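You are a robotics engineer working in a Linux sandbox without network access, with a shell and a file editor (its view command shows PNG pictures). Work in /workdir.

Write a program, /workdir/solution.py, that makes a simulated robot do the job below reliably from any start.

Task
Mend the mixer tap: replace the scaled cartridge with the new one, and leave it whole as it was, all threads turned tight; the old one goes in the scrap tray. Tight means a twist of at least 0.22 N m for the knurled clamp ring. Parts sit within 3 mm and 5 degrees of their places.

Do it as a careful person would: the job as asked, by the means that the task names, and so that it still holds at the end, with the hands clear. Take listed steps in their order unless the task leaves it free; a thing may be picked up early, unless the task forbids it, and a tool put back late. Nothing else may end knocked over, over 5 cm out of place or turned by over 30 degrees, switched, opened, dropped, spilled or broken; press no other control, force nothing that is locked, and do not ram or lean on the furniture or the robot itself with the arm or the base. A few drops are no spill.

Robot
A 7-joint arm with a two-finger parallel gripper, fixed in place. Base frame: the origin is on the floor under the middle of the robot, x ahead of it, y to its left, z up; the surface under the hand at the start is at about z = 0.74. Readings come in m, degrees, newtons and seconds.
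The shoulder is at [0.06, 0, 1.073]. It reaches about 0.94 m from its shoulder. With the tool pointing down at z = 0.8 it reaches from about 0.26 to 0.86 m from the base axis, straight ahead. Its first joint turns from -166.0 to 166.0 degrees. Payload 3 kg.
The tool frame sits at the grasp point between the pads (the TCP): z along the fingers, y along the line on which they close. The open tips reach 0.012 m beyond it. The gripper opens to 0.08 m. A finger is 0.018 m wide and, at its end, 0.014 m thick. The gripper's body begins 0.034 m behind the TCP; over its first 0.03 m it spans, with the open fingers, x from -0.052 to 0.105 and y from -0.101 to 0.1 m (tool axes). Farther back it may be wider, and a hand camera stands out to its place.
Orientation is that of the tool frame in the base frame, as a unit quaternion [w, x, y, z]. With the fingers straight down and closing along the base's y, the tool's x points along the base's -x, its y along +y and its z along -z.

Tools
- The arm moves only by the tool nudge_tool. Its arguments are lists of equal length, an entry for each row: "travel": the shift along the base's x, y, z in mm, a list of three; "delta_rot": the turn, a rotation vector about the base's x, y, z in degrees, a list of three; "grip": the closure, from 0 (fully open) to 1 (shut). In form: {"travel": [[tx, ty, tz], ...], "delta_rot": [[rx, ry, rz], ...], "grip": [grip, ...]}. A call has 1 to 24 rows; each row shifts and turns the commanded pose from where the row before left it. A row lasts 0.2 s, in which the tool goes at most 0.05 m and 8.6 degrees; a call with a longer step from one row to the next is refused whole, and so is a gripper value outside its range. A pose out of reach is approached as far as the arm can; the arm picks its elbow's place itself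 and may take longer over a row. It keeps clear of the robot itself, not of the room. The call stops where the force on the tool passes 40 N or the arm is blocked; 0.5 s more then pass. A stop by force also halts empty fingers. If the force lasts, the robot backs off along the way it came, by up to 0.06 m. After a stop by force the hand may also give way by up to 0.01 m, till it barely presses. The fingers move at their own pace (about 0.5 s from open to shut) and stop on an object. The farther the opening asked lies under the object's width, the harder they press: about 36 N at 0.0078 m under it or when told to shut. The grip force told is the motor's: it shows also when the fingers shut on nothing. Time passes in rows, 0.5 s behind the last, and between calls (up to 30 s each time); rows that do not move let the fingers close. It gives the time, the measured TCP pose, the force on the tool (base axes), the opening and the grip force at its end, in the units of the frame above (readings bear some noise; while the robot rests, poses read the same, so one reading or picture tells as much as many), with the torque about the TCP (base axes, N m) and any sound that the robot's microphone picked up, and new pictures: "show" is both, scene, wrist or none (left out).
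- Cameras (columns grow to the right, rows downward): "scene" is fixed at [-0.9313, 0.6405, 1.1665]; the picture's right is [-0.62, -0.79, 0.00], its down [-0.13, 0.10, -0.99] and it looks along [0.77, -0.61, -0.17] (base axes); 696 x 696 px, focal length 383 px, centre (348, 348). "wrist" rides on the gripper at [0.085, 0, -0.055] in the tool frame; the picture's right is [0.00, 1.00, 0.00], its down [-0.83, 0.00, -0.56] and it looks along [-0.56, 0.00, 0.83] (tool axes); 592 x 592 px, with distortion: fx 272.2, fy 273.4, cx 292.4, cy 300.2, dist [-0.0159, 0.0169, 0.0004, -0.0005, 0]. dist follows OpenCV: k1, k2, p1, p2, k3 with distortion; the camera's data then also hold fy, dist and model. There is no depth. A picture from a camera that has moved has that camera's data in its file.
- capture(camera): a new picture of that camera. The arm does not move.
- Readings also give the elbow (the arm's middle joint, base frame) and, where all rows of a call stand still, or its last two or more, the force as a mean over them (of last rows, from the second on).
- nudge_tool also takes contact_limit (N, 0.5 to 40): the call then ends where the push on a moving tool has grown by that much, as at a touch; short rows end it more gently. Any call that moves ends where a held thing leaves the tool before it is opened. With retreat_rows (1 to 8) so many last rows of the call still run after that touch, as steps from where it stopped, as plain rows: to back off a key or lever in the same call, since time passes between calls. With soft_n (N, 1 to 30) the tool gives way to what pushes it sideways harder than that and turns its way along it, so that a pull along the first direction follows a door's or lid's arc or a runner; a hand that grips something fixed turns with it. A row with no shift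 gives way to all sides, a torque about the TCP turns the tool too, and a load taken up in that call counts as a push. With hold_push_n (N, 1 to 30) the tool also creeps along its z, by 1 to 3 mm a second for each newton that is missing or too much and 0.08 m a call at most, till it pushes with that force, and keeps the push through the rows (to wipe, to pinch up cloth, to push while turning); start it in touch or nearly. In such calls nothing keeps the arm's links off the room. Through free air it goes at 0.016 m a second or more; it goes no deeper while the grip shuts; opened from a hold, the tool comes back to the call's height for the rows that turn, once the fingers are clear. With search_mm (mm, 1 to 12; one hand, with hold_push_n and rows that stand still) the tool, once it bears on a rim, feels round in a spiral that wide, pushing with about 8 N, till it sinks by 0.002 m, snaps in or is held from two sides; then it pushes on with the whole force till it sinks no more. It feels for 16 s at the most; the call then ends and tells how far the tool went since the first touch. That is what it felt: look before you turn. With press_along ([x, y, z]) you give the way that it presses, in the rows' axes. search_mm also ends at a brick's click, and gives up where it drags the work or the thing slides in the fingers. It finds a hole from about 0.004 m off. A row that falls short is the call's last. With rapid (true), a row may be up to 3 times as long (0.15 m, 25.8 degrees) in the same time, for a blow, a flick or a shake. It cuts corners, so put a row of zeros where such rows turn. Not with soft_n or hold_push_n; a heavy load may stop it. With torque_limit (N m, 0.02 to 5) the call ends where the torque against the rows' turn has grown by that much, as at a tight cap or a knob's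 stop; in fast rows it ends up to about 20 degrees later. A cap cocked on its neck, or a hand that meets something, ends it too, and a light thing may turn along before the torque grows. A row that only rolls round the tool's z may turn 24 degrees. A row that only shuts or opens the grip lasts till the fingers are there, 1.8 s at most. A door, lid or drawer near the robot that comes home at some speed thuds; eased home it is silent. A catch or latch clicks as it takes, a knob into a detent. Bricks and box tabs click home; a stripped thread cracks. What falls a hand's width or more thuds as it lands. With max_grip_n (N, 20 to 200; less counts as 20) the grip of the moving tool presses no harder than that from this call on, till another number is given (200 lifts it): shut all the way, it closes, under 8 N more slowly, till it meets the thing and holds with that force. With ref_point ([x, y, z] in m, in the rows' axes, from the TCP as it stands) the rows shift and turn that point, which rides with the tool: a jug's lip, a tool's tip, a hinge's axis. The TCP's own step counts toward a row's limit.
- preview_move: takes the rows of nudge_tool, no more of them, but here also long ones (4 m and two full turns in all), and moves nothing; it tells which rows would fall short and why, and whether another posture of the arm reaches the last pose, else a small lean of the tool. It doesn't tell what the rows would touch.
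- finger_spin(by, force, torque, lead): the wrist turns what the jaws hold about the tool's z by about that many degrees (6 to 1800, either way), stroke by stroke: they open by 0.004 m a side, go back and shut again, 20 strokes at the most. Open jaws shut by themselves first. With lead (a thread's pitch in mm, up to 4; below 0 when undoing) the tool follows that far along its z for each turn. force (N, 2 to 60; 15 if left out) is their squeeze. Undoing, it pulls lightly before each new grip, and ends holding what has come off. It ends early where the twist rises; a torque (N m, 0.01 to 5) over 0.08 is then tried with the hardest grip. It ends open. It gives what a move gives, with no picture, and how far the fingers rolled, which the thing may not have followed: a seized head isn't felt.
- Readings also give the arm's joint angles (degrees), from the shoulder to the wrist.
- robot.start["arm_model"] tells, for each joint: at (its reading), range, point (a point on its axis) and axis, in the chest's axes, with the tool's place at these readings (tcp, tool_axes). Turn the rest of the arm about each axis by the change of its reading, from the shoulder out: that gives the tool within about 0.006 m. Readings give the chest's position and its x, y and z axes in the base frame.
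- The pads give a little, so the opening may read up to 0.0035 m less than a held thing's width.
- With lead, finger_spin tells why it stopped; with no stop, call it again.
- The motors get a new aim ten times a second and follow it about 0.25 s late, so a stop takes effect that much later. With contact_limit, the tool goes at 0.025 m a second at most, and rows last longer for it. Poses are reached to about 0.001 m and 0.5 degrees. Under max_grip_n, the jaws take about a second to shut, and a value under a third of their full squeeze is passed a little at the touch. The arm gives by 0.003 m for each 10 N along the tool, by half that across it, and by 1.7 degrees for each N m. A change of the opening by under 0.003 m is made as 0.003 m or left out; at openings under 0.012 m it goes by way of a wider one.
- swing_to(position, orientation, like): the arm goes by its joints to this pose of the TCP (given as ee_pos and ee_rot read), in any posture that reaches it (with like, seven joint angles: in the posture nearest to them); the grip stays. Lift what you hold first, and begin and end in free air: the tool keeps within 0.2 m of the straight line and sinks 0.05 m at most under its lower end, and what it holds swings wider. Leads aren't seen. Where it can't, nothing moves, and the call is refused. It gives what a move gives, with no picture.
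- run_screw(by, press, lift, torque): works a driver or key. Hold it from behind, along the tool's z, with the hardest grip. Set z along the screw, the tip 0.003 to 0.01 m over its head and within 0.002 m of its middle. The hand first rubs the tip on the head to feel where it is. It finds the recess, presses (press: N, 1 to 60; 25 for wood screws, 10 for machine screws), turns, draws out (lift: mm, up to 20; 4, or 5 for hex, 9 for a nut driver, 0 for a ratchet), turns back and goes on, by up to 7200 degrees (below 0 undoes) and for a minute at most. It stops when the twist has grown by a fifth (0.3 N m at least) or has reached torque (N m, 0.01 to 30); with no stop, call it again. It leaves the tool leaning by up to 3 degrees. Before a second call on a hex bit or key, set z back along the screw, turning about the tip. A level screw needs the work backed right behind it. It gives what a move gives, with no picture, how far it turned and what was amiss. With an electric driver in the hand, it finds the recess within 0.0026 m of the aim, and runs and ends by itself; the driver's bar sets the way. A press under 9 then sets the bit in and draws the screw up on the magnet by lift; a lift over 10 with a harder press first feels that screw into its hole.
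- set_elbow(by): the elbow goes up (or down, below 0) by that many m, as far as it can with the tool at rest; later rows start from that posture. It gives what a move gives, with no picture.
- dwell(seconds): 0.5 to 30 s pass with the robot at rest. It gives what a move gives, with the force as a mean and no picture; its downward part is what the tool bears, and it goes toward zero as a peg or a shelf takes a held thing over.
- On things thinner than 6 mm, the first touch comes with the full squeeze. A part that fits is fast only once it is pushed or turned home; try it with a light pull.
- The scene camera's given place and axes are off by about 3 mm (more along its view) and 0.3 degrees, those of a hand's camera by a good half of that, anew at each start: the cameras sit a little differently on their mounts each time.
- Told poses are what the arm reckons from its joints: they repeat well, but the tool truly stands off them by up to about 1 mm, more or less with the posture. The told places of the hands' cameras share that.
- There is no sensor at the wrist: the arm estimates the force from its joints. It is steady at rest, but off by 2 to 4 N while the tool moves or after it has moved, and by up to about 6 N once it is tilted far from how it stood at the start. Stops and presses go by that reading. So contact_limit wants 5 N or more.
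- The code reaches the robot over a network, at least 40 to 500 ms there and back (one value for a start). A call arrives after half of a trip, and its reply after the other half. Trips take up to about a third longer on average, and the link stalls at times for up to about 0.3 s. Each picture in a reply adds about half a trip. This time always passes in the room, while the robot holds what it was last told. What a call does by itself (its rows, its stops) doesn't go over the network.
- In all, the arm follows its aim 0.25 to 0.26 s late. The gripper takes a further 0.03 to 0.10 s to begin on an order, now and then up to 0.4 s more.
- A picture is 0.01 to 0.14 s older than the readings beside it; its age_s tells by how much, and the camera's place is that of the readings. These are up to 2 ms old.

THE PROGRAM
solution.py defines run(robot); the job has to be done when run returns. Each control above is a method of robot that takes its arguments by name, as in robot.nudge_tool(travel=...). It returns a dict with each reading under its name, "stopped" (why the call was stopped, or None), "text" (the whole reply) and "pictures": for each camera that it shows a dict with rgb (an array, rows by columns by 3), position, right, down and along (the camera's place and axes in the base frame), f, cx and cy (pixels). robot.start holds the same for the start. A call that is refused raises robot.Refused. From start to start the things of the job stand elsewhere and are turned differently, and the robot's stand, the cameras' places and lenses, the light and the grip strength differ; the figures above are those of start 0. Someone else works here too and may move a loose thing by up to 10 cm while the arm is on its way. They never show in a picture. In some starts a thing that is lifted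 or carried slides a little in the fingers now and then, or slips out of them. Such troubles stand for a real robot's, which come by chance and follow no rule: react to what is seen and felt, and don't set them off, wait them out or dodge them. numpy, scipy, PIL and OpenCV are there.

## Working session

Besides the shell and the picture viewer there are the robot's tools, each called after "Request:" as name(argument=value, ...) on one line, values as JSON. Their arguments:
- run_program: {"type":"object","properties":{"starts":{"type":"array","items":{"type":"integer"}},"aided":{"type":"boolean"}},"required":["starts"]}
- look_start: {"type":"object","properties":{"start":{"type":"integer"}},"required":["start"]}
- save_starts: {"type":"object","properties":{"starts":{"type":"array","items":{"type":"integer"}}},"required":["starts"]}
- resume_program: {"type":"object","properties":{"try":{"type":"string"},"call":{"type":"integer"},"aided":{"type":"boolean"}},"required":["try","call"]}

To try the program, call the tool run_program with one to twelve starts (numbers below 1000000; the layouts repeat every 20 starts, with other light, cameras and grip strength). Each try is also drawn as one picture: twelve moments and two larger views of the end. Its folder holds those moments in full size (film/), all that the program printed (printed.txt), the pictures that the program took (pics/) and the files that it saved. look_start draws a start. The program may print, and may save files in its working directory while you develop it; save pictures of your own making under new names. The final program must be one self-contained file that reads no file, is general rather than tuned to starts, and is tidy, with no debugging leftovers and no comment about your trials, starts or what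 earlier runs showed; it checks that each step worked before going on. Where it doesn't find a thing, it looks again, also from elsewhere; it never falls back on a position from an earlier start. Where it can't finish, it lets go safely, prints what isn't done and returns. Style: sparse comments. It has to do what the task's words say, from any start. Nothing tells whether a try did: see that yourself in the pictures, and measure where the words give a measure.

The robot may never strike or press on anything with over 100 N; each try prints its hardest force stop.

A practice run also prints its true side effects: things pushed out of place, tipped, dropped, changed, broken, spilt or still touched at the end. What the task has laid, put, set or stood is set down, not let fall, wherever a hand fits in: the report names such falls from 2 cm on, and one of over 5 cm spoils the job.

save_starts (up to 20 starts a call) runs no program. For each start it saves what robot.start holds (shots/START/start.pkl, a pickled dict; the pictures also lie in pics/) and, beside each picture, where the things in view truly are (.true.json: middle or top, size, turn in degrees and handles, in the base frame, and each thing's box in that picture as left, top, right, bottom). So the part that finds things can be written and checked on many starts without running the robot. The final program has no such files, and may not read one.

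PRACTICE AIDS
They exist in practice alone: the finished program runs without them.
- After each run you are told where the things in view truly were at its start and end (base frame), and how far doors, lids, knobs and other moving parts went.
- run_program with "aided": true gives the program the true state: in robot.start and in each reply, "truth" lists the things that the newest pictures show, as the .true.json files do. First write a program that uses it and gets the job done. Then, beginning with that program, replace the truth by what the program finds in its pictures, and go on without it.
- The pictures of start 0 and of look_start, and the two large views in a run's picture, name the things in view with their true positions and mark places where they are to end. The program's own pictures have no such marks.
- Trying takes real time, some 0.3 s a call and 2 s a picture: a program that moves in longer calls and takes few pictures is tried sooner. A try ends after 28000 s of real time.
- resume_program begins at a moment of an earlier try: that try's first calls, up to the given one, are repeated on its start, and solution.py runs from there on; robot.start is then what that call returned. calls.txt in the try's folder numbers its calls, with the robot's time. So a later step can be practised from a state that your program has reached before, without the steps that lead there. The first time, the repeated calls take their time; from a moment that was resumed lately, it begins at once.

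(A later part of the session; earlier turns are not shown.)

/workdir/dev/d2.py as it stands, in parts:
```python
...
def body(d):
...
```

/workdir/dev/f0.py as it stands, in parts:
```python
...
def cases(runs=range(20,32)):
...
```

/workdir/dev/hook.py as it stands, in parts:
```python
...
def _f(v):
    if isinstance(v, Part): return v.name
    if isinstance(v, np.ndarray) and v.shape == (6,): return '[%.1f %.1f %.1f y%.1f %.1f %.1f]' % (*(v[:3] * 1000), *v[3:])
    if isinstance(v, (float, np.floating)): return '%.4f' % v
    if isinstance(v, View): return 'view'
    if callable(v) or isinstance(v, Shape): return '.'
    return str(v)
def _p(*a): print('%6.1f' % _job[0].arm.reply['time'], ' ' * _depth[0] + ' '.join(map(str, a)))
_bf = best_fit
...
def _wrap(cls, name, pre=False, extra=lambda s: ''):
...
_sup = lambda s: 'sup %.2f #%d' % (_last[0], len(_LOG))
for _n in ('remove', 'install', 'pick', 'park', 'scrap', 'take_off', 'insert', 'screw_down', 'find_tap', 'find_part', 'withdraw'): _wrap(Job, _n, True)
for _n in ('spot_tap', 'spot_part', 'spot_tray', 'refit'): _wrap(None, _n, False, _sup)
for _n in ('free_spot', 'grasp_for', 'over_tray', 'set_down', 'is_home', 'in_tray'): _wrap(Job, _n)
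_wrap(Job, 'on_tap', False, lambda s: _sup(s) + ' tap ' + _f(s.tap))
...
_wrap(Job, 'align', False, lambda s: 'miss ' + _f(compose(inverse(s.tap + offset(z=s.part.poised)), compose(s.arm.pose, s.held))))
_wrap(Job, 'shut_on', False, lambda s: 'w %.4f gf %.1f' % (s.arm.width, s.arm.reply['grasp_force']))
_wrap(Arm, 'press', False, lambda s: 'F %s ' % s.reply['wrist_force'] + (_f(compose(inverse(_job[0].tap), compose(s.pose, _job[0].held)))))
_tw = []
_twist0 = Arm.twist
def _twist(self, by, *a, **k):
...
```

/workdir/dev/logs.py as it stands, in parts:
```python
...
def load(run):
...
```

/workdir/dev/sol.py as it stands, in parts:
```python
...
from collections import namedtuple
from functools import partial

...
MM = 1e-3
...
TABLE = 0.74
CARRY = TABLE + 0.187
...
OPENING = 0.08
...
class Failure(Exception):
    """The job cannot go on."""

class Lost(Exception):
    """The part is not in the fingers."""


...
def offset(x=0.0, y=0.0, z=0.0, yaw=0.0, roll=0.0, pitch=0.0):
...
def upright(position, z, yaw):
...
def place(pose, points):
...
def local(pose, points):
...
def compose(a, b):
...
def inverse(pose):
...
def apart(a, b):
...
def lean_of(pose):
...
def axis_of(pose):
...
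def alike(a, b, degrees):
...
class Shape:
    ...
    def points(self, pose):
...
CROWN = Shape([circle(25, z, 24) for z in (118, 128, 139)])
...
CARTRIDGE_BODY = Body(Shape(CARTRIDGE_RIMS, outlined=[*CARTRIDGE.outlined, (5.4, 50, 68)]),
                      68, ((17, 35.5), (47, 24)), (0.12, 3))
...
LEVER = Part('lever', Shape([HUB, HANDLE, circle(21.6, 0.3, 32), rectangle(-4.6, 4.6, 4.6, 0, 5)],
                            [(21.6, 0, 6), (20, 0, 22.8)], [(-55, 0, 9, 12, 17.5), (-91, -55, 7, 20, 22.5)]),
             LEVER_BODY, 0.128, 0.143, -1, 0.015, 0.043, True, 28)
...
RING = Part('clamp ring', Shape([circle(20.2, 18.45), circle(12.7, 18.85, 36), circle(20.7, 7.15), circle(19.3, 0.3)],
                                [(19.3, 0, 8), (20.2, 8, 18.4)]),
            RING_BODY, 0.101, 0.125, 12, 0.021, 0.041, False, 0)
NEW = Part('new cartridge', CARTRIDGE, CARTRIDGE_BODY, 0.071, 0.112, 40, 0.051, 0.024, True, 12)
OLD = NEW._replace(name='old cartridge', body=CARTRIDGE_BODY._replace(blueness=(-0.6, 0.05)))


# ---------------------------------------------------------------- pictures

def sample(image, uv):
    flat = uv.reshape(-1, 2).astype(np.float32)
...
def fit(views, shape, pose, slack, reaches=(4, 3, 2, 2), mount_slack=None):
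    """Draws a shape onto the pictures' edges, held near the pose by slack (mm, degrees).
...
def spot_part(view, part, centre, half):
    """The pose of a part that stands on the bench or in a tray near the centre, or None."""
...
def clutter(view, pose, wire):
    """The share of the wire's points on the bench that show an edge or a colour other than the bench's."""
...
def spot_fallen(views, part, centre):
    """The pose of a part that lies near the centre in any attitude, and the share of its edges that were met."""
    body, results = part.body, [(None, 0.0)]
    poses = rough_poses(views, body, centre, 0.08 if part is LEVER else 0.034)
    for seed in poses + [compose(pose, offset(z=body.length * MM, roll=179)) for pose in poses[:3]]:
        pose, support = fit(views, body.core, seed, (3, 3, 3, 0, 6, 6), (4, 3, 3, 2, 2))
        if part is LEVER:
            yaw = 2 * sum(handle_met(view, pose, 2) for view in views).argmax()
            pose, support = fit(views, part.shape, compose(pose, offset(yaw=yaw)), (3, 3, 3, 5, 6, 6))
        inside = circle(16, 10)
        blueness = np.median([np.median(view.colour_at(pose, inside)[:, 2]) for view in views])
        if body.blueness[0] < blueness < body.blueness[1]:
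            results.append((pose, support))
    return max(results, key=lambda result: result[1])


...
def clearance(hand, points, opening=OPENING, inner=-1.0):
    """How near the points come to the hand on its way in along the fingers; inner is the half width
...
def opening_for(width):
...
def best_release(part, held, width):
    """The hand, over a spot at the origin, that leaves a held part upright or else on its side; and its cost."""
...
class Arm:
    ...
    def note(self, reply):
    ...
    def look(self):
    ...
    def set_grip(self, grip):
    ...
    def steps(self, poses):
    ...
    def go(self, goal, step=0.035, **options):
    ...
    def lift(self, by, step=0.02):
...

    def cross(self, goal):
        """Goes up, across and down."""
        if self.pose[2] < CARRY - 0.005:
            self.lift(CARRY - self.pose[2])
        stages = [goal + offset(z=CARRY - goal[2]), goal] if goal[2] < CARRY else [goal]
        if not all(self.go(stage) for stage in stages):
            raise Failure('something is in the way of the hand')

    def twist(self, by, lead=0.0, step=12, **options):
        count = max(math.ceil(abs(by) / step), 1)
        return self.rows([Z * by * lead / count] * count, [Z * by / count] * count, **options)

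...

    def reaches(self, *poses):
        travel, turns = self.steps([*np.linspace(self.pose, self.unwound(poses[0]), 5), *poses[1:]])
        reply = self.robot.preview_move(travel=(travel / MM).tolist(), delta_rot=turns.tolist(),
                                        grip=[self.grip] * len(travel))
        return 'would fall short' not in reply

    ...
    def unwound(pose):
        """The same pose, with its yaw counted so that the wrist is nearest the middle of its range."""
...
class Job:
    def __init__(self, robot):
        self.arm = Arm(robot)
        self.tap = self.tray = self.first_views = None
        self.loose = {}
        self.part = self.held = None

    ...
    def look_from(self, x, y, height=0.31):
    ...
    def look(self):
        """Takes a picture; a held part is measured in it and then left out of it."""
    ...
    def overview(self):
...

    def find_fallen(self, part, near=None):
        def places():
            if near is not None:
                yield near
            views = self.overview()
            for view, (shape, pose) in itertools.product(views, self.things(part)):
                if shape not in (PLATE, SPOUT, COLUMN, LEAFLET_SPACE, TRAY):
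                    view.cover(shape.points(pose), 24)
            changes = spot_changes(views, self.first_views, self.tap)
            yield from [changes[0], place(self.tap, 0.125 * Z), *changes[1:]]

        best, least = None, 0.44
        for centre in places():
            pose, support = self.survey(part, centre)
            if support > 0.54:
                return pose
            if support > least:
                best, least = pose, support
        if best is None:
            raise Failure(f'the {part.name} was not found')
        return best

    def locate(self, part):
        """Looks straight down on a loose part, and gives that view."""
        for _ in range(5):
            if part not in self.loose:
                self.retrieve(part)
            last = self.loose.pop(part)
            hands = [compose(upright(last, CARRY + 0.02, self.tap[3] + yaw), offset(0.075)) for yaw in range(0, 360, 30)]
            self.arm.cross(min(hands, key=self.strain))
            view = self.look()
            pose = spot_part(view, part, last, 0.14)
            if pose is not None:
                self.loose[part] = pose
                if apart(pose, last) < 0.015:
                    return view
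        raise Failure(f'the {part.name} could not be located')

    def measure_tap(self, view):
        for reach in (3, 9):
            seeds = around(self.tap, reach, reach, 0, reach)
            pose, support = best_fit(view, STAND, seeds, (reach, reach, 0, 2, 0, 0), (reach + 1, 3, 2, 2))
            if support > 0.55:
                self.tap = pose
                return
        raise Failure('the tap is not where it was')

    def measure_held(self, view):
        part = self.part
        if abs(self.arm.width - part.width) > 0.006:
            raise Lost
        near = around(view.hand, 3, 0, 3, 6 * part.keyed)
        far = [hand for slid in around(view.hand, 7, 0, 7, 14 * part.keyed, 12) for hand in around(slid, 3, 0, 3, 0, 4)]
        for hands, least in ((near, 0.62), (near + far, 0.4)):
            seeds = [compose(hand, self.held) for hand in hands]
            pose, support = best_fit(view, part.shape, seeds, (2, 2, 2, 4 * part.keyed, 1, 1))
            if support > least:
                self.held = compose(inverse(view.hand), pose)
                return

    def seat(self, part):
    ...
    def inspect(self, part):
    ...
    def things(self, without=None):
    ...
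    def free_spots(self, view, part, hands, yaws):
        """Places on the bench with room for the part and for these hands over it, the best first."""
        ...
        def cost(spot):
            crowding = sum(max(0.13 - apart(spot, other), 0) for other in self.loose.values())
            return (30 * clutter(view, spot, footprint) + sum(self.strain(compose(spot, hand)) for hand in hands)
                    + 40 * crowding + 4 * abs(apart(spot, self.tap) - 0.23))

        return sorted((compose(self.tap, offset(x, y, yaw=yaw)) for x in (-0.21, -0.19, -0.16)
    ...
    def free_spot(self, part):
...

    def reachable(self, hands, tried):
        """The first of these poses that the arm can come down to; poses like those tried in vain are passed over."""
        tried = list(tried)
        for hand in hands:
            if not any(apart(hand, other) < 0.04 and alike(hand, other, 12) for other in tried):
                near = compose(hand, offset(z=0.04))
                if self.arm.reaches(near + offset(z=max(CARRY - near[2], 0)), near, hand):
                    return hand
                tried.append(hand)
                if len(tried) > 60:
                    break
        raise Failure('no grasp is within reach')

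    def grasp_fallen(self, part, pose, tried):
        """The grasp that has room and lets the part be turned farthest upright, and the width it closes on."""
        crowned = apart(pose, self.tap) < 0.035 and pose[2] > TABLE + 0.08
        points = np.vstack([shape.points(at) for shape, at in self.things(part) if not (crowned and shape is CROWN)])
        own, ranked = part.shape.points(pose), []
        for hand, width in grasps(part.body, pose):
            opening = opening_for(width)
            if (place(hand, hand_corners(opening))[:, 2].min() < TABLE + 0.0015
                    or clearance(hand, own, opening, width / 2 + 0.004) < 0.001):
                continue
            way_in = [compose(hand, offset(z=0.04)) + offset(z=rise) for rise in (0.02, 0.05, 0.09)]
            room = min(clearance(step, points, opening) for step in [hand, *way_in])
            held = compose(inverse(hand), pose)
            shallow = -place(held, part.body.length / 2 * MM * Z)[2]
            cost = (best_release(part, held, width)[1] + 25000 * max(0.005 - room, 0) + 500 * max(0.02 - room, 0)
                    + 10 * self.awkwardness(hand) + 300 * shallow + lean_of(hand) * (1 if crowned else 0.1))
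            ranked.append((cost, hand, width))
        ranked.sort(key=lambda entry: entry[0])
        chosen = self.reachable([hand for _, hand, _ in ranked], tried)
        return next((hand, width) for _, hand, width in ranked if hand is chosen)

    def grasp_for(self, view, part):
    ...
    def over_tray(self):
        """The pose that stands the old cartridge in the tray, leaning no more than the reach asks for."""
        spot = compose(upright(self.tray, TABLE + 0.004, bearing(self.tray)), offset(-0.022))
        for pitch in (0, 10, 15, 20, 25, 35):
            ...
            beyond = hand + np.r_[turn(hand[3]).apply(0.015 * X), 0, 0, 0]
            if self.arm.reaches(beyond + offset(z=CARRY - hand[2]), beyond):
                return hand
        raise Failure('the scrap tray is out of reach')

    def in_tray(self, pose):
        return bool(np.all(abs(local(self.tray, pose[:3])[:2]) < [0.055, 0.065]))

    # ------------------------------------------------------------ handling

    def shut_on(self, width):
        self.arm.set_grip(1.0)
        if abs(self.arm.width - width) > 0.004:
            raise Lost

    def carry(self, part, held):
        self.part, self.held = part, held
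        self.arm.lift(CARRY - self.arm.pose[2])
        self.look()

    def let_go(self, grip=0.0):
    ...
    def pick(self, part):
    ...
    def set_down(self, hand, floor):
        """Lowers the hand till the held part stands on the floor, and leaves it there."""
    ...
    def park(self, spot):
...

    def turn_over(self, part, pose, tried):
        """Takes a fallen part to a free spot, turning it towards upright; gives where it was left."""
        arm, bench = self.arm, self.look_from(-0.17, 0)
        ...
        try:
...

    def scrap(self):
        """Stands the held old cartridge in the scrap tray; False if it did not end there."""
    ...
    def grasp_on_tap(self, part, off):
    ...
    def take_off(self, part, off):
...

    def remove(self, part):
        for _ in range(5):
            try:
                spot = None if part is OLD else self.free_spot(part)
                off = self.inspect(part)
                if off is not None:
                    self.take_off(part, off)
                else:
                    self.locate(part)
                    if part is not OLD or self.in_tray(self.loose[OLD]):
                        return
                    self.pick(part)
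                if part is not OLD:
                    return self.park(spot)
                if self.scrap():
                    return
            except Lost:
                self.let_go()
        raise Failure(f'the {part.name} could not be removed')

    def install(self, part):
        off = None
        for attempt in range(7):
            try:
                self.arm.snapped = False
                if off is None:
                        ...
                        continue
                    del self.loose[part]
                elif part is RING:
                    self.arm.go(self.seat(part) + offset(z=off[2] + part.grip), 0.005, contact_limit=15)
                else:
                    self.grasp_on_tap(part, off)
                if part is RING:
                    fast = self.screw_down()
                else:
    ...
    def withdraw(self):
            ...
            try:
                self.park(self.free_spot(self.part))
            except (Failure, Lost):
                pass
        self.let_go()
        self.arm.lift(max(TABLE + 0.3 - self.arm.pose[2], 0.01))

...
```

View /tmp/b.png

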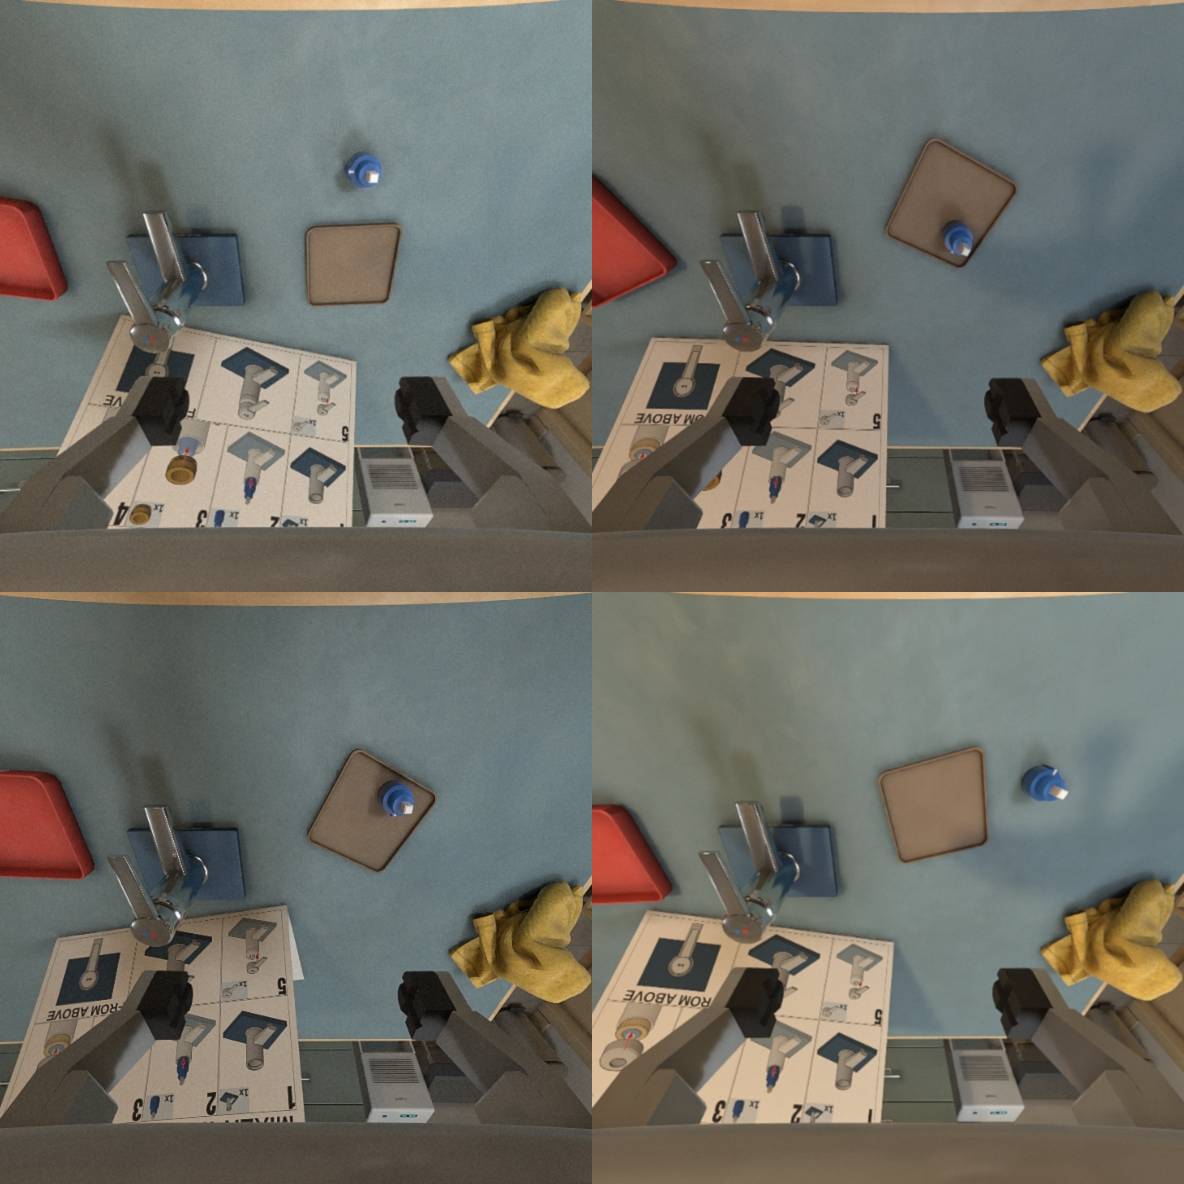

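```bash
cd /workdir/dev && cp sol.py sol_v2a.py && python3 - <<'EOF'
s=open('sol.py').read()
def rep(a,b,n=1):
    global s
    assert s.count(a)==n,(s.count(a),a); s=s.replace(a,b)
def between(a,b,new):
    global s
    i=s.index(a); j=s.index(b,i); s=s[:i]+new+s[j:]

rep("""OLD = NEW._replace(name='old cartridge', body=CARTRIDGE_BODY._replace(blueness=(-0.6, 0.05)))
""","""OLD = NEW._replace(name='old cartridge', body=CARTRIDGE_BODY._replace(blueness=(-0.6, 0.05)))


def middle_of(part, pose):
    return place(pose, part.body.length / 2 * MM * Z)
""")
rep("""            results.append((pose, support))
    return max(results, key=lambda result: result[1])
""","""            # Seen from below, the ring nearly passes for an upright one.
            results.append((pose, support - 0.04 * (part is RING) * axis_of(pose)[2]))
    return max(results, key=lambda result: result[1])
""")
between("    def cross(self, goal):","    def twist(self","""    def route(self, goal):
        \"\"\"Up, across and down; a leaning hand needs more headroom.\"\"\"
        height = CARRY + 0.0015 * max(lean_of(self.pose) - 25, lean_of(goal) - 25, 0)
        up, over = (pose + offset(z=max(height - pose[2], 0)) for pose in (self.pose, self.unwound(goal)))
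        return up, over, self.unwound(goal)

    def rise(self, goal=None):
        by = self.route(self.pose if goal is None else goal)[0][2] - self.pose[2]
        if by > 0.005:
            self.lift(by)

    def cross(self, goal):
        _, over, goal = self.route(goal)
        self.rise(goal)
        if not (self.go(over) and (over[2] == goal[2] or self.go(goal))):
            raise Failure('something is in the way of the hand')

""")
between("    def reaches(self, *poses):","        reply = self.robot.preview_move","""    def reaches(self, goal, *further):
        up, over, goal = self.route(goal)
        travel, turns = self.steps([self.pose, *np.linspace(up, over, 5), goal, *further])
""")
rep("""            if self.arm.reaches(beyond + offset(z=CARRY - hand[2]), beyond):""","""            if self.arm.reaches(beyond):""")
between("    def reachable(self","    def grasp_fallen","""    def reachable(self, hands, tried=()):
        \"\"\"The index of the first pose that the arm can come down to, passing over those like the tried ones.\"\"\"
        tried = list(tried)
        for i, hand in enumerate(hands):
            if not any(apart(hand, other) < 0.04 and alike(hand, other, 12) for other in tried):
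                if self.arm.reaches(compose(hand, offset(z=0.04)), hand):
                    return i
                tried.append(hand)
                if len(tried) > 60:
                    break
        raise OutOfReach('the hand cannot get at a fallen part')

""")
rep("""class Lost(Exception):""","""class OutOfReach(Failure):
    \"\"\"There is no pose for the hand.\"\"\"


class Lost(Exception):""")
rep("""            shallow = -place(held, part.body.length / 2 * MM * Z)[2]
""","""            shallow = -middle_of(part, held)[2]
""")
rep("""            ranked.append((cost, hand, width))
        ranked.sort(key=lambda entry: entry[0])
        chosen = self.reachable([hand for _, hand, _ in ranked], tried)
        return next((hand, width) for _, hand, width in ranked if hand is chosen)
""","""            if room > -0.004:
                ranked.append((cost, hand, width))
        ranked.sort(key=lambda entry: entry[0])
        return ranked[self.reachable([hand for _, hand, _ in ranked], tried)][1:]
""")
rep("""    def in_tray(self, pose):
        return bool(np.all(abs(local(self.tray, pose[:3])[:2]) < [0.055, 0.065]))
""","""    def in_tray(self, pose):
        x, y, z = local(self.tray, middle_of(OLD, pose))
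        return abs(x) < 0.055 and abs(y) < 0.065 and z < 0.045
""")
rep("""        self.arm.set_grip(1.0)
        if abs(self.arm.width - width) > 0.004:
            raise Lost
""","""        self.arm.set_grip(1.0)
        self.span = width
        if abs(self.arm.width - width) > 0.004:
            raise Lost
""")
rep("abs(self.arm.width - part.width) > 0.006","abs(self.arm.width - self.span) > 0.006")
rep("self.part = self.held = None","self.part = self.held = self.span = None")
rep("""        self.part, self.held = part, held
        self.arm.lift(CARRY - self.arm.pose[2])
""","""        self.part, self.held = part, held
        self.arm.rise()
""")
rep("""        self.arm.lift(CARRY - self.arm.pose[2])
        self.tray = spot_tray""","""        self.arm.rise()
        self.tray = spot_tray""")
between("    def turn_over(self","    def scrap(self","""    def take_fallen(self, part, pose, hand, width):
        arm, near = self.arm, compose(hand, offset(z=0.04))
        arm.cross(near)
        arm.go(hand, 0.004, contact_limit=10)
        if np.linalg.norm(arm.pose[:3] - hand[:3]) > 0.004:
            raise Lost
        self.shut_on(width)
        self.part, self.held = part, compose(inverse(arm.pose), pose)
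        arm.go(near, 0.006)
        arm.rise()
        view = arm.look()
        seen, support = fit([view], part.body.core, compose(view.hand, self.held), (2, 2, 2, 0, 3, 3), (8, 6, 4, 3, 2))
        if support > 0.45:
            self.held = compose(inverse(view.hand), seen)

    def lay_down(self, bench):
        \"\"\"Lowers the held part to a free spot, turned towards upright.\"\"\"
        arm, part = self.arm, self.part
        release = best_release(part, self.held, self.span)[0]
        lying = lean_of(compose(release, self.held)) > 60
        next_hand = release * [1, 1, 1, 1, -1, -1] if lying else offset(z=part.grip)
        hands = [compose(spot, release) for spot in self.free_spots(bench, part, [release, next_hand], range(0, 360, 30))]
        hand = hands[self.reachable(hands)]
        arm.cross(hand + offset(z=0.02))
        arm.go(hand + offset(z=-0.002), 0.002, contact_limit=6)

    def turn_over(self, part, pose, tried):
        \"\"\"Moves a fallen part one step nearer to standing; gives its likely pose.\"\"\"
        arm, bench = self.arm, self.look_from(-0.17, 0)
        hand, width = self.grasp_fallen(part, pose, tried)
        tried.append(hand)
        arm.grip = ajar = 1 - opening_for(width) / OPENING
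        with suppress(Lost):
            self.take_fallen(part, pose, hand, width)
            self.lay_down(bench)
            pose = compose(arm.pose, self.held)
            tried.clear()
        self.let_go(ajar)
        arm.go(compose(arm.pose, offset(z=0.04)), 0.005)
        arm.rise()
        arm.grip = 0.0
        return pose

    def retrieve(self, part):
        \"\"\"Finds a part that has fallen and stands it where it can be picked up.\"\"\"
        pose, tried = self.loose.get(part), []
        for _ in range(10):
            self.loose[part] = pose = self.find_fallen(part, pose)
            standing = upright(pose, pose[2], pose[3])
            yaws = range(-40, 41, 10) if part is LEVER else range(0, 360, 10)
            strain = min(self.strain(compose(standing, offset(z=part.grip, yaw=yaw)), part) for yaw in yaws)
            if lean_of(pose) < 6 and pose[2] < TABLE + 0.007 and strain < 3:
                self.loose[part] = standing
                return
            pose = self.turn_over(part, self.loose[part], tried)
        raise OutOfReach(f'the {part.name} could not be stood up again')

""")
rep("from functools import partial","from contextlib import suppress\nfrom functools import partial")
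between("    def find_fallen(self","            views = self.overview()","""    def find_fallen(self, part, last):
        def places():
            if last is not None:
                yield middle_of(part, last)
""")
between("    def locate(self, part):","    def measure_tap","""    def locate(self, part):
        \"\"\"Looks straight down on a loose part, and gives that view.\"\"\"
        for _ in range(5):
            last = self.loose[part]
            hands = [compose(upright(last, CARRY + 0.02, self.tap[3] + yaw), offset(0.075)) for yaw in range(0, 360, 30)]
            self.arm.cross(min(hands, key=self.strain))
            view = self.look()
            pose = spot_part(view, part, last, 0.14)
            if pose is None:
                self.retrieve(part)
            else:
                self.loose[part] = pose
                if apart(pose, last) < 0.015:
                    return view
        raise Failure(f'the {part.name} could not be located')

""")
rep("""            crowding = sum(max(0.13 - apart(spot, other), 0) for other in self.loose.values())
            return (30 * clutter(view, spot, footprint) + sum(self.strain(compose(spot, hand)) for hand in hands)
                    + 40 * crowding + 4 * abs(apart(spot, self.tap) - 0.23))
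""","""            crowding = sum(max(0.13 - apart(spot, at), 0) for other, at in self.loose.items() if other is not part)
            strain = sum(self.strain(compose(spot, hand), part) for hand in hands)
            return 30 * clutter(view, spot, footprint) + strain + 40 * crowding + 4 * abs(apart(spot, self.tap) - 0.23)
""")
between("    def remove(self, part):","    def install(self","""    def remove(self, part):
        for _ in range(6):
            try:
                spot = None if part is OLD else self.free_spot(part)
                off = self.inspect(part)
                if off is not None:
                    self.take_off(part, off)
                else:
                    self.retrieve(part)
                    if part is not OLD:
                        return
                    self.pick(part)
                if part is not OLD:
                    return self.park(spot)
                if self.scrap():
                    return
            except Lost:
                self.let_go()
            except OutOfReach:
                if part is OLD and self.part is None and self.in_tray(self.loose[OLD]):
                    return
                raise
        raise Failure(f'the {part.name} could not be removed')

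""")
rep("""            off = self.inspect(part)
        raise Failure(f'the {part.name} could not be fitted')""","""            off = self.inspect(part)
            if off is None:
                self.retrieve(part)
        raise Failure(f'the {part.name} could not be fitted')""")
rep("""                    del self.loose[part]
                elif part is RING:
                    self.arm.go(self.seat(part) + offset(z=off[2] + part.grip), 0.005, contact_limit=15)
                else:
                    self.grasp_on_tap(part, off)
""","""                elif part is RING:
                    self.arm.go(self.seat(part) + offset(z=off[2] + part.grip), 0.005, contact_limit=15)
                else:
                    self.grasp_on_tap(part, off)
                self.loose.pop(part, None)
""")
rep("""            try:
                self.park(self.free_spot(self.part))
            except (Failure, Lost):
                pass
""","""            with suppress(Failure, Lost):
                self.set_down(self.free_spot(self.part), TABLE)
""")
rep("raise Failure('the scrap tray is out of reach')","raise Failure('the scrap tray is out of reach')")
open('sol.py','w').write(s)
EOF
python3 -c "import sol"; cat /tmp/o1
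cat > f6.py <<'EOF'
from f0 import *
import sol
R={}
for k in (20,26): R.update(pickle.load(open(f'/tmp/R{k}.pkl','rb')))
class A:
    def reaches(s,*a): return True
for c in cases(range(int(sys.argv[1]),int(sys.argv[2]))):
    part=c['part']; pose=R[c['s'],part.name]
    j=Job.__new__(Job); j.arm=A(); j.tap=c['tap']; j.tray=c['tray']; j.loose={}
    t0=time.time(); rel=compose(inverse(j.tap),pose); txt='%d %-13s at %s lean %3.0f:'%(c['s'],part.name,np.round(rel[:3]*1000).astype(int),lean_of(pose))
    for step in range(4):
        standing=upright(pose,pose[2],pose[3]); yaws = range(-40, 41, 10) if part is LEVER else range(0, 360, 10)
        strain=min(j.strain(compose(standing,offset(z=part.grip,yaw=y)),part) for y in yaws)
        if lean_of(pose)<6 and pose[2]<TABLE+0.007 and strain<3: txt+=' OK'; break
        try: hand,w=j.grasp_fallen(part,pose,[])
        except Failure: txt+=' NO GRASP'; break
        pts=np.vstack([sh.points(at) for sh,at in j.things(part) if sh is not CROWN])
        held=compose(inverse(hand),pose); r,cost=best_release(part,held,w); q=compose(r,held)
        txt+=' | hand %2.0f w %2.0f room %3.0f -> rel %2.0f part %3.0f fall %.0f'%(lean_of(hand),w*1000,1000*clearance(hand,pts,opening_for(w)),lean_of(r),lean_of(q),1000*part.shape.points(q)[:,2].min())
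        if lean_of(q)<60: break
        pose=compose(compose(j.tap,offset(-0.2,0.12,yaw=0)),q)
    print(txt,'%.0fs'%(time.time()-t0),flush=True)
EOF
pkill -f f4.py; (OMP_NUM_THREADS=1 timeout 500 python3 f6.py 20 26 > /tmp/p1 2>&1 &  OMP_NUM_THREADS=1 timeout 500 python3 f6.py 26 32 > /tmp/p2 2>&1; wait); cat /tmp/p1 /tmp/p2
```

```text
20 lever         cand [-20   7   0]  true   0 got   1 err [ 0.4 -0.3  0.9]     sup 0.68 next 0.41 blue -0.06 15s cross shr 0.39 cla 0.00 old 0.39
20 shroud        cand [4 8 6]        true 180 got 179 err [ 0.6 -1.   0.6]     sup 0.63 next 0.40 blue -0.11 5s cross lev 0.41 cla 0.00 old 0.50
20 clamp ring    cand [3 0 5]        true   0 got   1 err [ 0.6 -0.9  0.7]     sup 0.86 next 0.61 blue -0.66 4s cross lev 0.00 shr 0.00 old 0.50
20 old cartridge cand [ -1 -20  -3]  true  90 got  92 err [ 1.8 -1.2  0.1]     sup 0.59 next 0.46 blue -0.19 5s cross lev 0.41 shr 0.44 cla 0.00
20 new cartridge cand [  9   3 -19]  true   0 got   1 err [ 1.2 -1.   0.6]     sup 0.71 next 0.50 blue 0.27 5s cross lev 0.41 shr 0.27 cla 0.00 old 0.33
21 lever         cand [17 27  1]     true   0 got   0 err [ 0.8 -1.1  0.5]     sup 0.70 next 0.40 blue -0.08 14s cross shr 0.42 cla 0.00 old 0.35
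21 shroud        cand [-9 -4 -4]     true 137 got 135 err [ 0.9 -1.   0.3]     sup 0.60 next 0.45 blue -0.11 4s cross lev 0.39 cla 0.00 old 0.35
21 clamp ring    cand [ 6  3 -5]     true  78 got  80 err [ 0.3 -0.8  0.5]     sup 0.71 next 0.59 blue -0.72 4s cross lev 0.34 shr 0.00 old 0.34
20 lever         at [-240  149    0] lean   1: OK 0s
20 shroud        at [-119  -14   19] lean 179: | hand 53 w 46 room  12 -> rel 38 part  90 fall 0 | hand 38 w 46 room 102 -> rel 52 part   0 fall 0 5s
20 clamp ring    at [-117   61    1] lean   1: | hand 28 w 41 room  17 -> rel 28 part   0 fall 0 3s
20 old cartridge at [-78 151  19] lean  92: | hand 30 w 24 room  22 -> rel 50 part  13 fall -0 1s
20 new cartridge at [-118  203    0] lean   1: OK 0s
21 lever         at [-100  -76    0] lean   0: | hand 23 w 43 room  -3 -> rel 22 part   1 fall 0 2s
21 shroud        at [-201  -20   26] lean 135: | hand 34 w 46 room   5 -> rel 56 part  51 fall 0 2s
21 clamp ring    at [-38 164  19] lean  80: | hand 27 w 41 room  27 -> rel 38 part  15 fall -0 2s
21 old cartridge at [-135  184   19] lean  93: | hand 31 w 24 room 119 -> rel 62 part   0 fall 0 1s
21 new cartridge at [-131  152    0] lean   1: OK 0s
22 lever         at [-178  182    0] lean   1: OK 0s
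22 shroud        at [-107  -79    0] lean   1: | hand  4 w 46 room  14 -> rel  2 part   1 fall 0 2s
22 clamp ring    at [-95 -90  11] lean  36: | hand 13 w 41 room   6 -> rel 32 part   1 fall 0 2s
22 old cartridge at [-13  46  34] lean  92: NO GRASP 2s
22 new cartridge at [ 14 176  19] lean  93: | hand  7 w 36 room  17 -> rel  8 part  90 fall 0 | hand 33 w 36 room  82 -> rel 54 part   3 fall -0 2s
23 lever         at [-127 -105   22] lean  93: | hand 26 w 43 room  19 -> rel 52 part  15 fall 4 1s
23 shroud        at [-53 119  19] lean 178: | hand 51 w 46 room  26 -> rel 38 part  90 fall 0 | hand 38 w 46 room  92 -> rel 52 part   0 fall 0 5s
23 clamp ring    at [-137  -44    1] lean   1: | hand 32 w 41 room  16 -> rel 32 part   1 fall -0 3s
23 new cartridge at [ 24 109  20] lean  94: | hand 29 w 68 room  11 -> rel  0 part  90 fall -0 | hand 33 w 36 room  66 -> rel 54 part   3 fall 0 2s
24 lever         at [-109  -33    0] lean   1: | hand 28 w 43 room  -1 -> rel 26 part   1 fall 0 2s
24 shroud        at [-254 -183    0] lean   0: OK 0s
24 clamp ring    at [-70 148  20] lean 180: | hand 33 w 40 room  31 -> rel 56 part  91 fall 0 | hand 17 w 41 room   7 -> rel 60 part  22 fall -0 4s
24 old cartridge at [ -80 -104   20] lean  93: | hand  5 w 36 room  12 -> rel  2 part  90 fall -0 | hand 32 w 36 room   7 -> rel 44 part  14 fall 13 2s
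24 new cartridge at [-71 202  31] lean  92: | hand 32 w 24 room  26 -> rel 50 part  13 fall 0 2s
25 lever         at [ -92 -126   17] lean  51: NO GRASP 2s
25 shroud        at [-66 -80  27] lean 140: | hand 33 w 46 room   4 -> rel 64 part 108 fall 1 | hand 60 w 46 room  30 -> rel 38 part  10 fall 0 4s
25 clamp ring    at [-43 325  21] lean  92: | hand 35 w 41 room 183 -> rel 56 part   1 fall -0 2s
25 old cartridge at [-221   30   21] lean  93: | hand 36 w 36 room 107 -> rel 54 part   3 fall -0 1s
25 new cartridge at [ 10 202  18] lean  92: | hand  2 w 68 room  37 -> rel  0 part  90 fall 0 | hand 33 w 36 room  66 -> rel 54 part   3 fall 0 2s
26 lever         at [-164  -39   24] lean 174: | hand 31 w 43 room  22 -> rel 62 part  90 fall 0 | hand 47 w 43 room  63 -> rel 52 part   0 fall 0 5s
26 shroud        at [-66  85  27] lean 144: | hand 15 w 46 room   8 -> rel 40 part 108 fall 0 | hand 60 w 46 room  30 -> rel 34 part  14 fall -0 4s
26 clamp ring    at [-52 -56  16] lean   1: | hand 18 w 41 room   6 -> rel 18 part   0 fall 0 5s
26 old cartridge at [ -89 -118   19] lean  92: | hand  3 w 68 room  17 -> rel  0 part  90 fall -0 | hand 34 w 36 room  62 -> rel 54 part   3 fall 0 2s
26 new cartridge at [-10 211  19] lean  93: | hand  7 w 36 room  22 -> rel  2 part  90 fall 0 | hand 33 w 36 room  82 -> rel 54 part   3 fall -0 2s
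27 lever         at [-69 -61  13] lean  22: | hand 48 w 43 room   0 -> rel 26 part   1 fall -0 3s
27 shroud        at [-45  55  17] lean   1: | hand 23 w 46 room   7 -> rel 22 part   1 fall 0 5s
27 old cartridge at [ -68 -100   19] lean  92: | hand  2 w 68 room  12 -> rel  0 part  90 fall 0 | hand 34 w 36 room  62 -> rel 54 part   3 fall 0 2s
27 new cartridge at [-124  144   19] lean  92: | hand  2 w 68 room  22 -> rel  0 part  90 fall 0 | hand 37 w 36 room   8 -> rel 38 part  15 fall 1 2s
28 lever         at [-108 -153   25] lean 175: | hand 20 w 43 room  12 -> rel 66 part 101 fall 0 | hand 60 w 43 room  94 -> rel 42 part   0 fall -0 6s
28 shroud        at [-188  -56   19] lean 179: | hand 33 w 46 room  56 -> rel 56 part  91 fall 0 | hand 36 w 46 room  19 -> rel 36 part  22 fall 0 5s
28 clamp ring    at [-76 118  21] lean  92: | hand 35 w 41 room  57 -> rel 56 part   1 fall -0 2s
28 old cartridge at [ 3 -2 96] lean  19: | hand  2 w 24 room  20 -> rel 16 part   1 fall 0 3s
29 lever         at [-43 249  28] lean 171: | hand 31 w 43 room  60 -> rel 52 part  90 fall 0 | hand 38 w 43 room  87 -> rel 38 part  90 fall 0 | hand 38 w 43 room  85 -> rel 38 part  90 fall 0 | hand 38 w 43 room  85 -> rel 38 part  90 fall 0 7s
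29 shroud        at [-159  138   18] lean 179: | hand 53 w 46 room  82 -> rel 38 part  90 fall 0 | hand 35 w 46 room  20 -> rel 36 part  22 fall 0 4s
29 clamp ring    at [-119  132    5] lean  20: | hand 12 w 41 room  32 -> rel  8 part   0 fall 0 2s
29 old cartridge at [-126   19   18] lean  91: | hand 46 w 36 room   1 -> rel 46 part  91 fall -0 | hand 34 w 36 room  77 -> rel 54 part   3 fall -0 2s
29 new cartridge at [101 243  18] lean  93: | hand 26 w 36 room   9 -> rel 28 part  90 fall -0 | hand 33 w 36 room  46 -> rel 54 part   3 fall 0 2s
30 lever         at [-110   96   -1] lean   1: | hand 18 w 43 room  19 -> rel 18 part   0 fall -0 2s
30 shroud        at [-162  132   17] lean 179: | hand 51 w 46 room  47 -> rel 38 part  90 fall 0 | hand 40 w 46 room  19 -> rel 38 part  15 fall 0 4s
30 clamp ring    at [-181 -169    0] lean   1: OK 0s
30 old cartridge at [-44 123  20] lean  93: | hand 36 w 36 room  10 -> rel 54 part   3 fall -0 1s
30 new cartridge at [ 7 92 17] lean  92: NO GRASP 1s
31 lever         at [-75  60   9] lean  27: | hand 25 w 43 room   2 -> rel 22 part   0 fall -0 2s
31 shroud        at [-93 -21  19] lean 179: | hand 53 w 46 room   0 -> rel 38 part  90 fall 0 | hand 35 w 46 room  18 -> rel 36 part  22 fall 0 4s
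31 clamp ring    at [-39 -96   0] lean   1: | hand  2 w 41 room  11 -> rel  2 part   0 fall 0 3s
31 old cartridge at [110 171  17] lean  91: NO GRASP 1s
31 new cartridge at [ 60 151  18] lean  92: NO GRASP 1s
```

```bash
cd /workdir/dev && python3 - <<'EOF'
s=open('hook.py').read()
s=s.replace("'find_tap', 'find_part', 'withdraw')","'find_tap', 'withdraw', 'retrieve', 'turn_over', 'take_fallen', 'lay_down')")
s=s.replace("def _p(*a)","""_NAME = {'lever': 'mixer lever', 'shroud': 'mixer shroud', 'clamp ring': 'knurled clamp ring', 'old cartridge': 'scaled cartridge', 'new cartridge': 'new cartridge'}
def _truth(part):
    j = _job[0]
    for t in j.arm.reply.get('truth', []):
        if t['name'] == _NAME[part.name]: return 'TRUE %s tilt %s' % (np.round(local(j.tap, np.array(t['centre'])) * 1000).astype(int), t['tilt'])
    return ''
def _p(*a)""")
s=s.replace("    if isinstance(v, View): return 'view'\n","    if isinstance(v, View): return 'view'\n    if isinstance(v, tuple): return '(' + ' '.join(map(_f, v)) + ')'\n    if isinstance(v, list): return 'list%d' % len(v)\n")
s=s.replace("_tw = []\n","""_survey0 = Job.survey
def _survey(self, part, centre):
    q, s = _survey0(self, part, centre)
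    _p('survey', part.name, 'at', np.round(local(self.tap, centre) * 1000).astype(int), '->', q is not None and '%s lean %.0f' % (np.round(local(self.tap, middle_of(part, q)) * 1000).astype(int), lean_of(q)), 'sup %.2f #%d' % (s, len(_LOG)), _truth(part))
    return q, s
Job.survey = _survey
_J = lambda s: 'J %s hand %s lean %.0f F %s' % (s.arm.reply['joint angles'], _f(s.arm.pose), lean_of(s.arm.pose), s.arm.reply['wrist_force'])
_wrap(Job, 'take_fallen', False, lambda s: 'held ' + _f(s.held) + ' #%d' % len(_LOG))
_wrap(Job, 'lay_down', False, lambda s: _J(s) + ' part lean %.0f low %.1f' % (lean_of(compose(s.arm.pose, s.held)), 1000 * (s.part.shape.points(compose(s.arm.pose, s.held))[:, 2].min() - TABLE)))
_tw = []
""")
s=s.replace("'retrieve', 'turn_over', 'take_fallen', 'lay_down')","'retrieve', 'turn_over')")
s=s.replace("lambda s: 'w %.4f gf %.1f' % (s.arm.width, s.arm.reply['grasp_force']))","lambda s: 'w %.4f gf %.1f' % (s.arm.width, s.arm.reply['grasp_force']) + (' ' + _J(s)) * (lean_of(s.arm.pose) > 5))")
s=s.replace("for _n in ('free_spot', 'grasp_for',","for _n in ('grasp_fallen', 'free_spot', 'grasp_for',")
open('hook.py','w').write(s)
EOF
cat > x3.py <<'EOF'

# drops parts on purpose
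_P, _SALT = 0.5, 0
_rng = [None]; _dropped = set()
_carry0 = Job.carry
def _carry(self, part, held):
    arm = self.arm
    if _rng[0] is None: _rng[0] = np.random.default_rng(_SALT + int(abs(arm.robot.start['ee_pos'][1]) * 1e5))
    rng = _rng[0]; off_tap = apart(arm.pose, self.tap) < 0.02; key = part.name, off_tap
    first = key not in _dropped and (off_tap != (part.name in _fitting)); _dropped.add(key)
    if not first or rng.random() > _P: return _carry0(self, part, held)
    self.part, self.held = part, held
    if rng.random() < 0.3:
        start = arm.pose; goal = arm.pose + offset(rng.normal(0, 0.004), rng.normal(0, 0.004), max(CARRY - arm.pose[2], 0.02)); n = 6; k = int(rng.integers(2, 6))
    else:
        arm.rise(); n = 10; k = int(rng.integers(1, 9))
        goal = compose(self.tap, offset(rng.uniform(-0.21, -0.16), rng.uniform(-0.22, 0.22), CARRY - self.tap[2], rng.uniform(-40, 40)) if off_tap else offset(z=CARRY - self.tap[2]))
        if part is OLD: goal = upright(self.tray, CARRY, self.tap[3]) * 0.8 + 0.2 * arm.pose
    goal = arm.unwound(goal) + offset(roll=rng.uniform(-12, 12), pitch=rng.uniform(-12, 12))
    change = goal - arm.pose; change[3] = np.clip(change[3], -30, 30)
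    travel, turns = arm.steps(np.linspace(arm.pose, arm.pose + change, n + 1))
    arm.grip = 0.0
    arm.note(arm.robot.nudge_tool(travel=(travel / MM).tolist(), delta_rot=turns.tolist(), grip=[1.0] * k + [0.0] * (n - k)))
    _p('DROP', part.name); raise Lost
Job.carry = _carry
_fitting = set(); _install0 = Job.install
def _install(self, part):
    _fitting.add(part.name); return _install0(self, part)
Job.install = _install
EOF
cat > build3.sh <<'EOF'
cd /workdir; cat dev/sol.py dev/hook.py dev/x3.py | sed "s/^_P, _SALT = .*/_P, _SALT = $1, $2/" > solution.py; python3 -c "import solution"
EOF
sh build3.sh 0.5 0
```

```text
(no output)
```

Request:
run_program(starts=[20,21,22], aided=true)

```text
start 20: the program ran to its end; ended at 945 s after 536 calls; force stops 0; side effects: none; picture: runs/022_start20/film.png
truly, at the start (base frame, m): new cartridge middle [0.387, 0.384, 0.774], turned 45.0 degrees; mixer shroud middle [0.652, 0.32, 0.858], turned -45.0 degrees; mixer lever middle [0.627, 0.295, 0.883], turned -45.0 degrees; scrap tray top [0.807, 0.099, 0.744], turned -54.0 degrees; spare parts tray middle [0.479, 0.482, 0.745], turned -42.0 degrees
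truly, at the end (base frame, m): mixer shroud middle [0.652, 0.32, 0.858], turned 42.0 degrees; mixer lever middle [0.627, 0.295, 0.883], turned -45.0 degrees; scaled cartridge middle [0.785, 0.096, 0.778], turned -82.0 degrees; scrap tray top [0.807, 0.099, 0.744], turned -54.0 degrees; mixer tap body middle [0.633, 0.301, 0.794], turned -45.0 degrees; mixer tap leaflet middle [0.782, 0.511, 0.873], turned -61.0 degrees; spare parts tray middle [0.479, 0.482, 0.745], turned -42.0 degrees; scrap tray middle [0.807, 0.099, 0.755], turned -54.0 degrees

start 21: the program ran to its end; ended at 1050 s after 494 calls; force stops 0; side effects: none; picture: runs/022_start21/film.png
truly, at the start (base frame, m): new cartridge middle [0.057, 0.608, 0.778], turned -30.0 degrees; mixer shroud middle [0.285, 0.687, 0.858], turned 0.0 degrees; mixer lever middle [0.285, 0.652, 0.883], turned 0.0 degrees; scrap tray top [0.506, 0.678, 0.744], turned -25.0 degrees
truly, at the end (base frame, m): mixer shroud middle [0.285, 0.687, 0.858], turned -1.0 degrees; mixer lever middle [0.284, 0.652, 0.883], turned -2.0 degrees; scaled cartridge middle [0.498, 0.659, 0.778], turned 148.0 degrees; scrap tray top [0.506, 0.678, 0.744], turned -25.0 degrees; mixer tap body middle [0.285, 0.66, 0.794], turned 0.0 degrees; mixer tap leaflet middle [0.248, 0.914, 0.873], turned 8.0 degrees; scrap tray middle [0.506, 0.678, 0.755], turned -25.0 degrees; spare parts tray middle [0.024, 0.606, 0.745], turned -11.0 degrees

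start 22: the program ran to its end; ended at 535 s after 257 calls; force stops 0; side effects: none; picture: runs/022_start22/film.png
truly, at the start (base frame, m): new cartridge middle [0.434, 0.491, 0.778], turned -156.0 degrees; mixer shroud middle [0.617, 0.355, 0.858], turned -45.0 degrees; mixer lever middle [0.592, 0.33, 0.883], turned -45.0 degrees; scrap tray top [0.777, 0.141, 0.744], turned -14.0 degrees
truly, at the end (base frame, m): new cartridge middle [0.615, 0.354, 0.845], turned -44.0 degrees; knurled clamp ring middle [0.651, 0.022, 0.75], turned -60.0 degrees; mixer shroud middle [0.394, 0.309, 0.749], turned -45.0 degrees; mixer lever middle [0.537, 0.142, 0.755], turned -105.0 degrees; scaled cartridge middle [0.754, 0.133, 0.778], turned -79.0 degrees; scrap tray top [0.777, 0.141, 0.744], turned -14.0 degrees; scrap tray middle [0.777, 0.141, 0.755], turned -14.0 degrees; mixer tap body middle [0.598, 0.336, 0.794], turned -45.0 degrees
```

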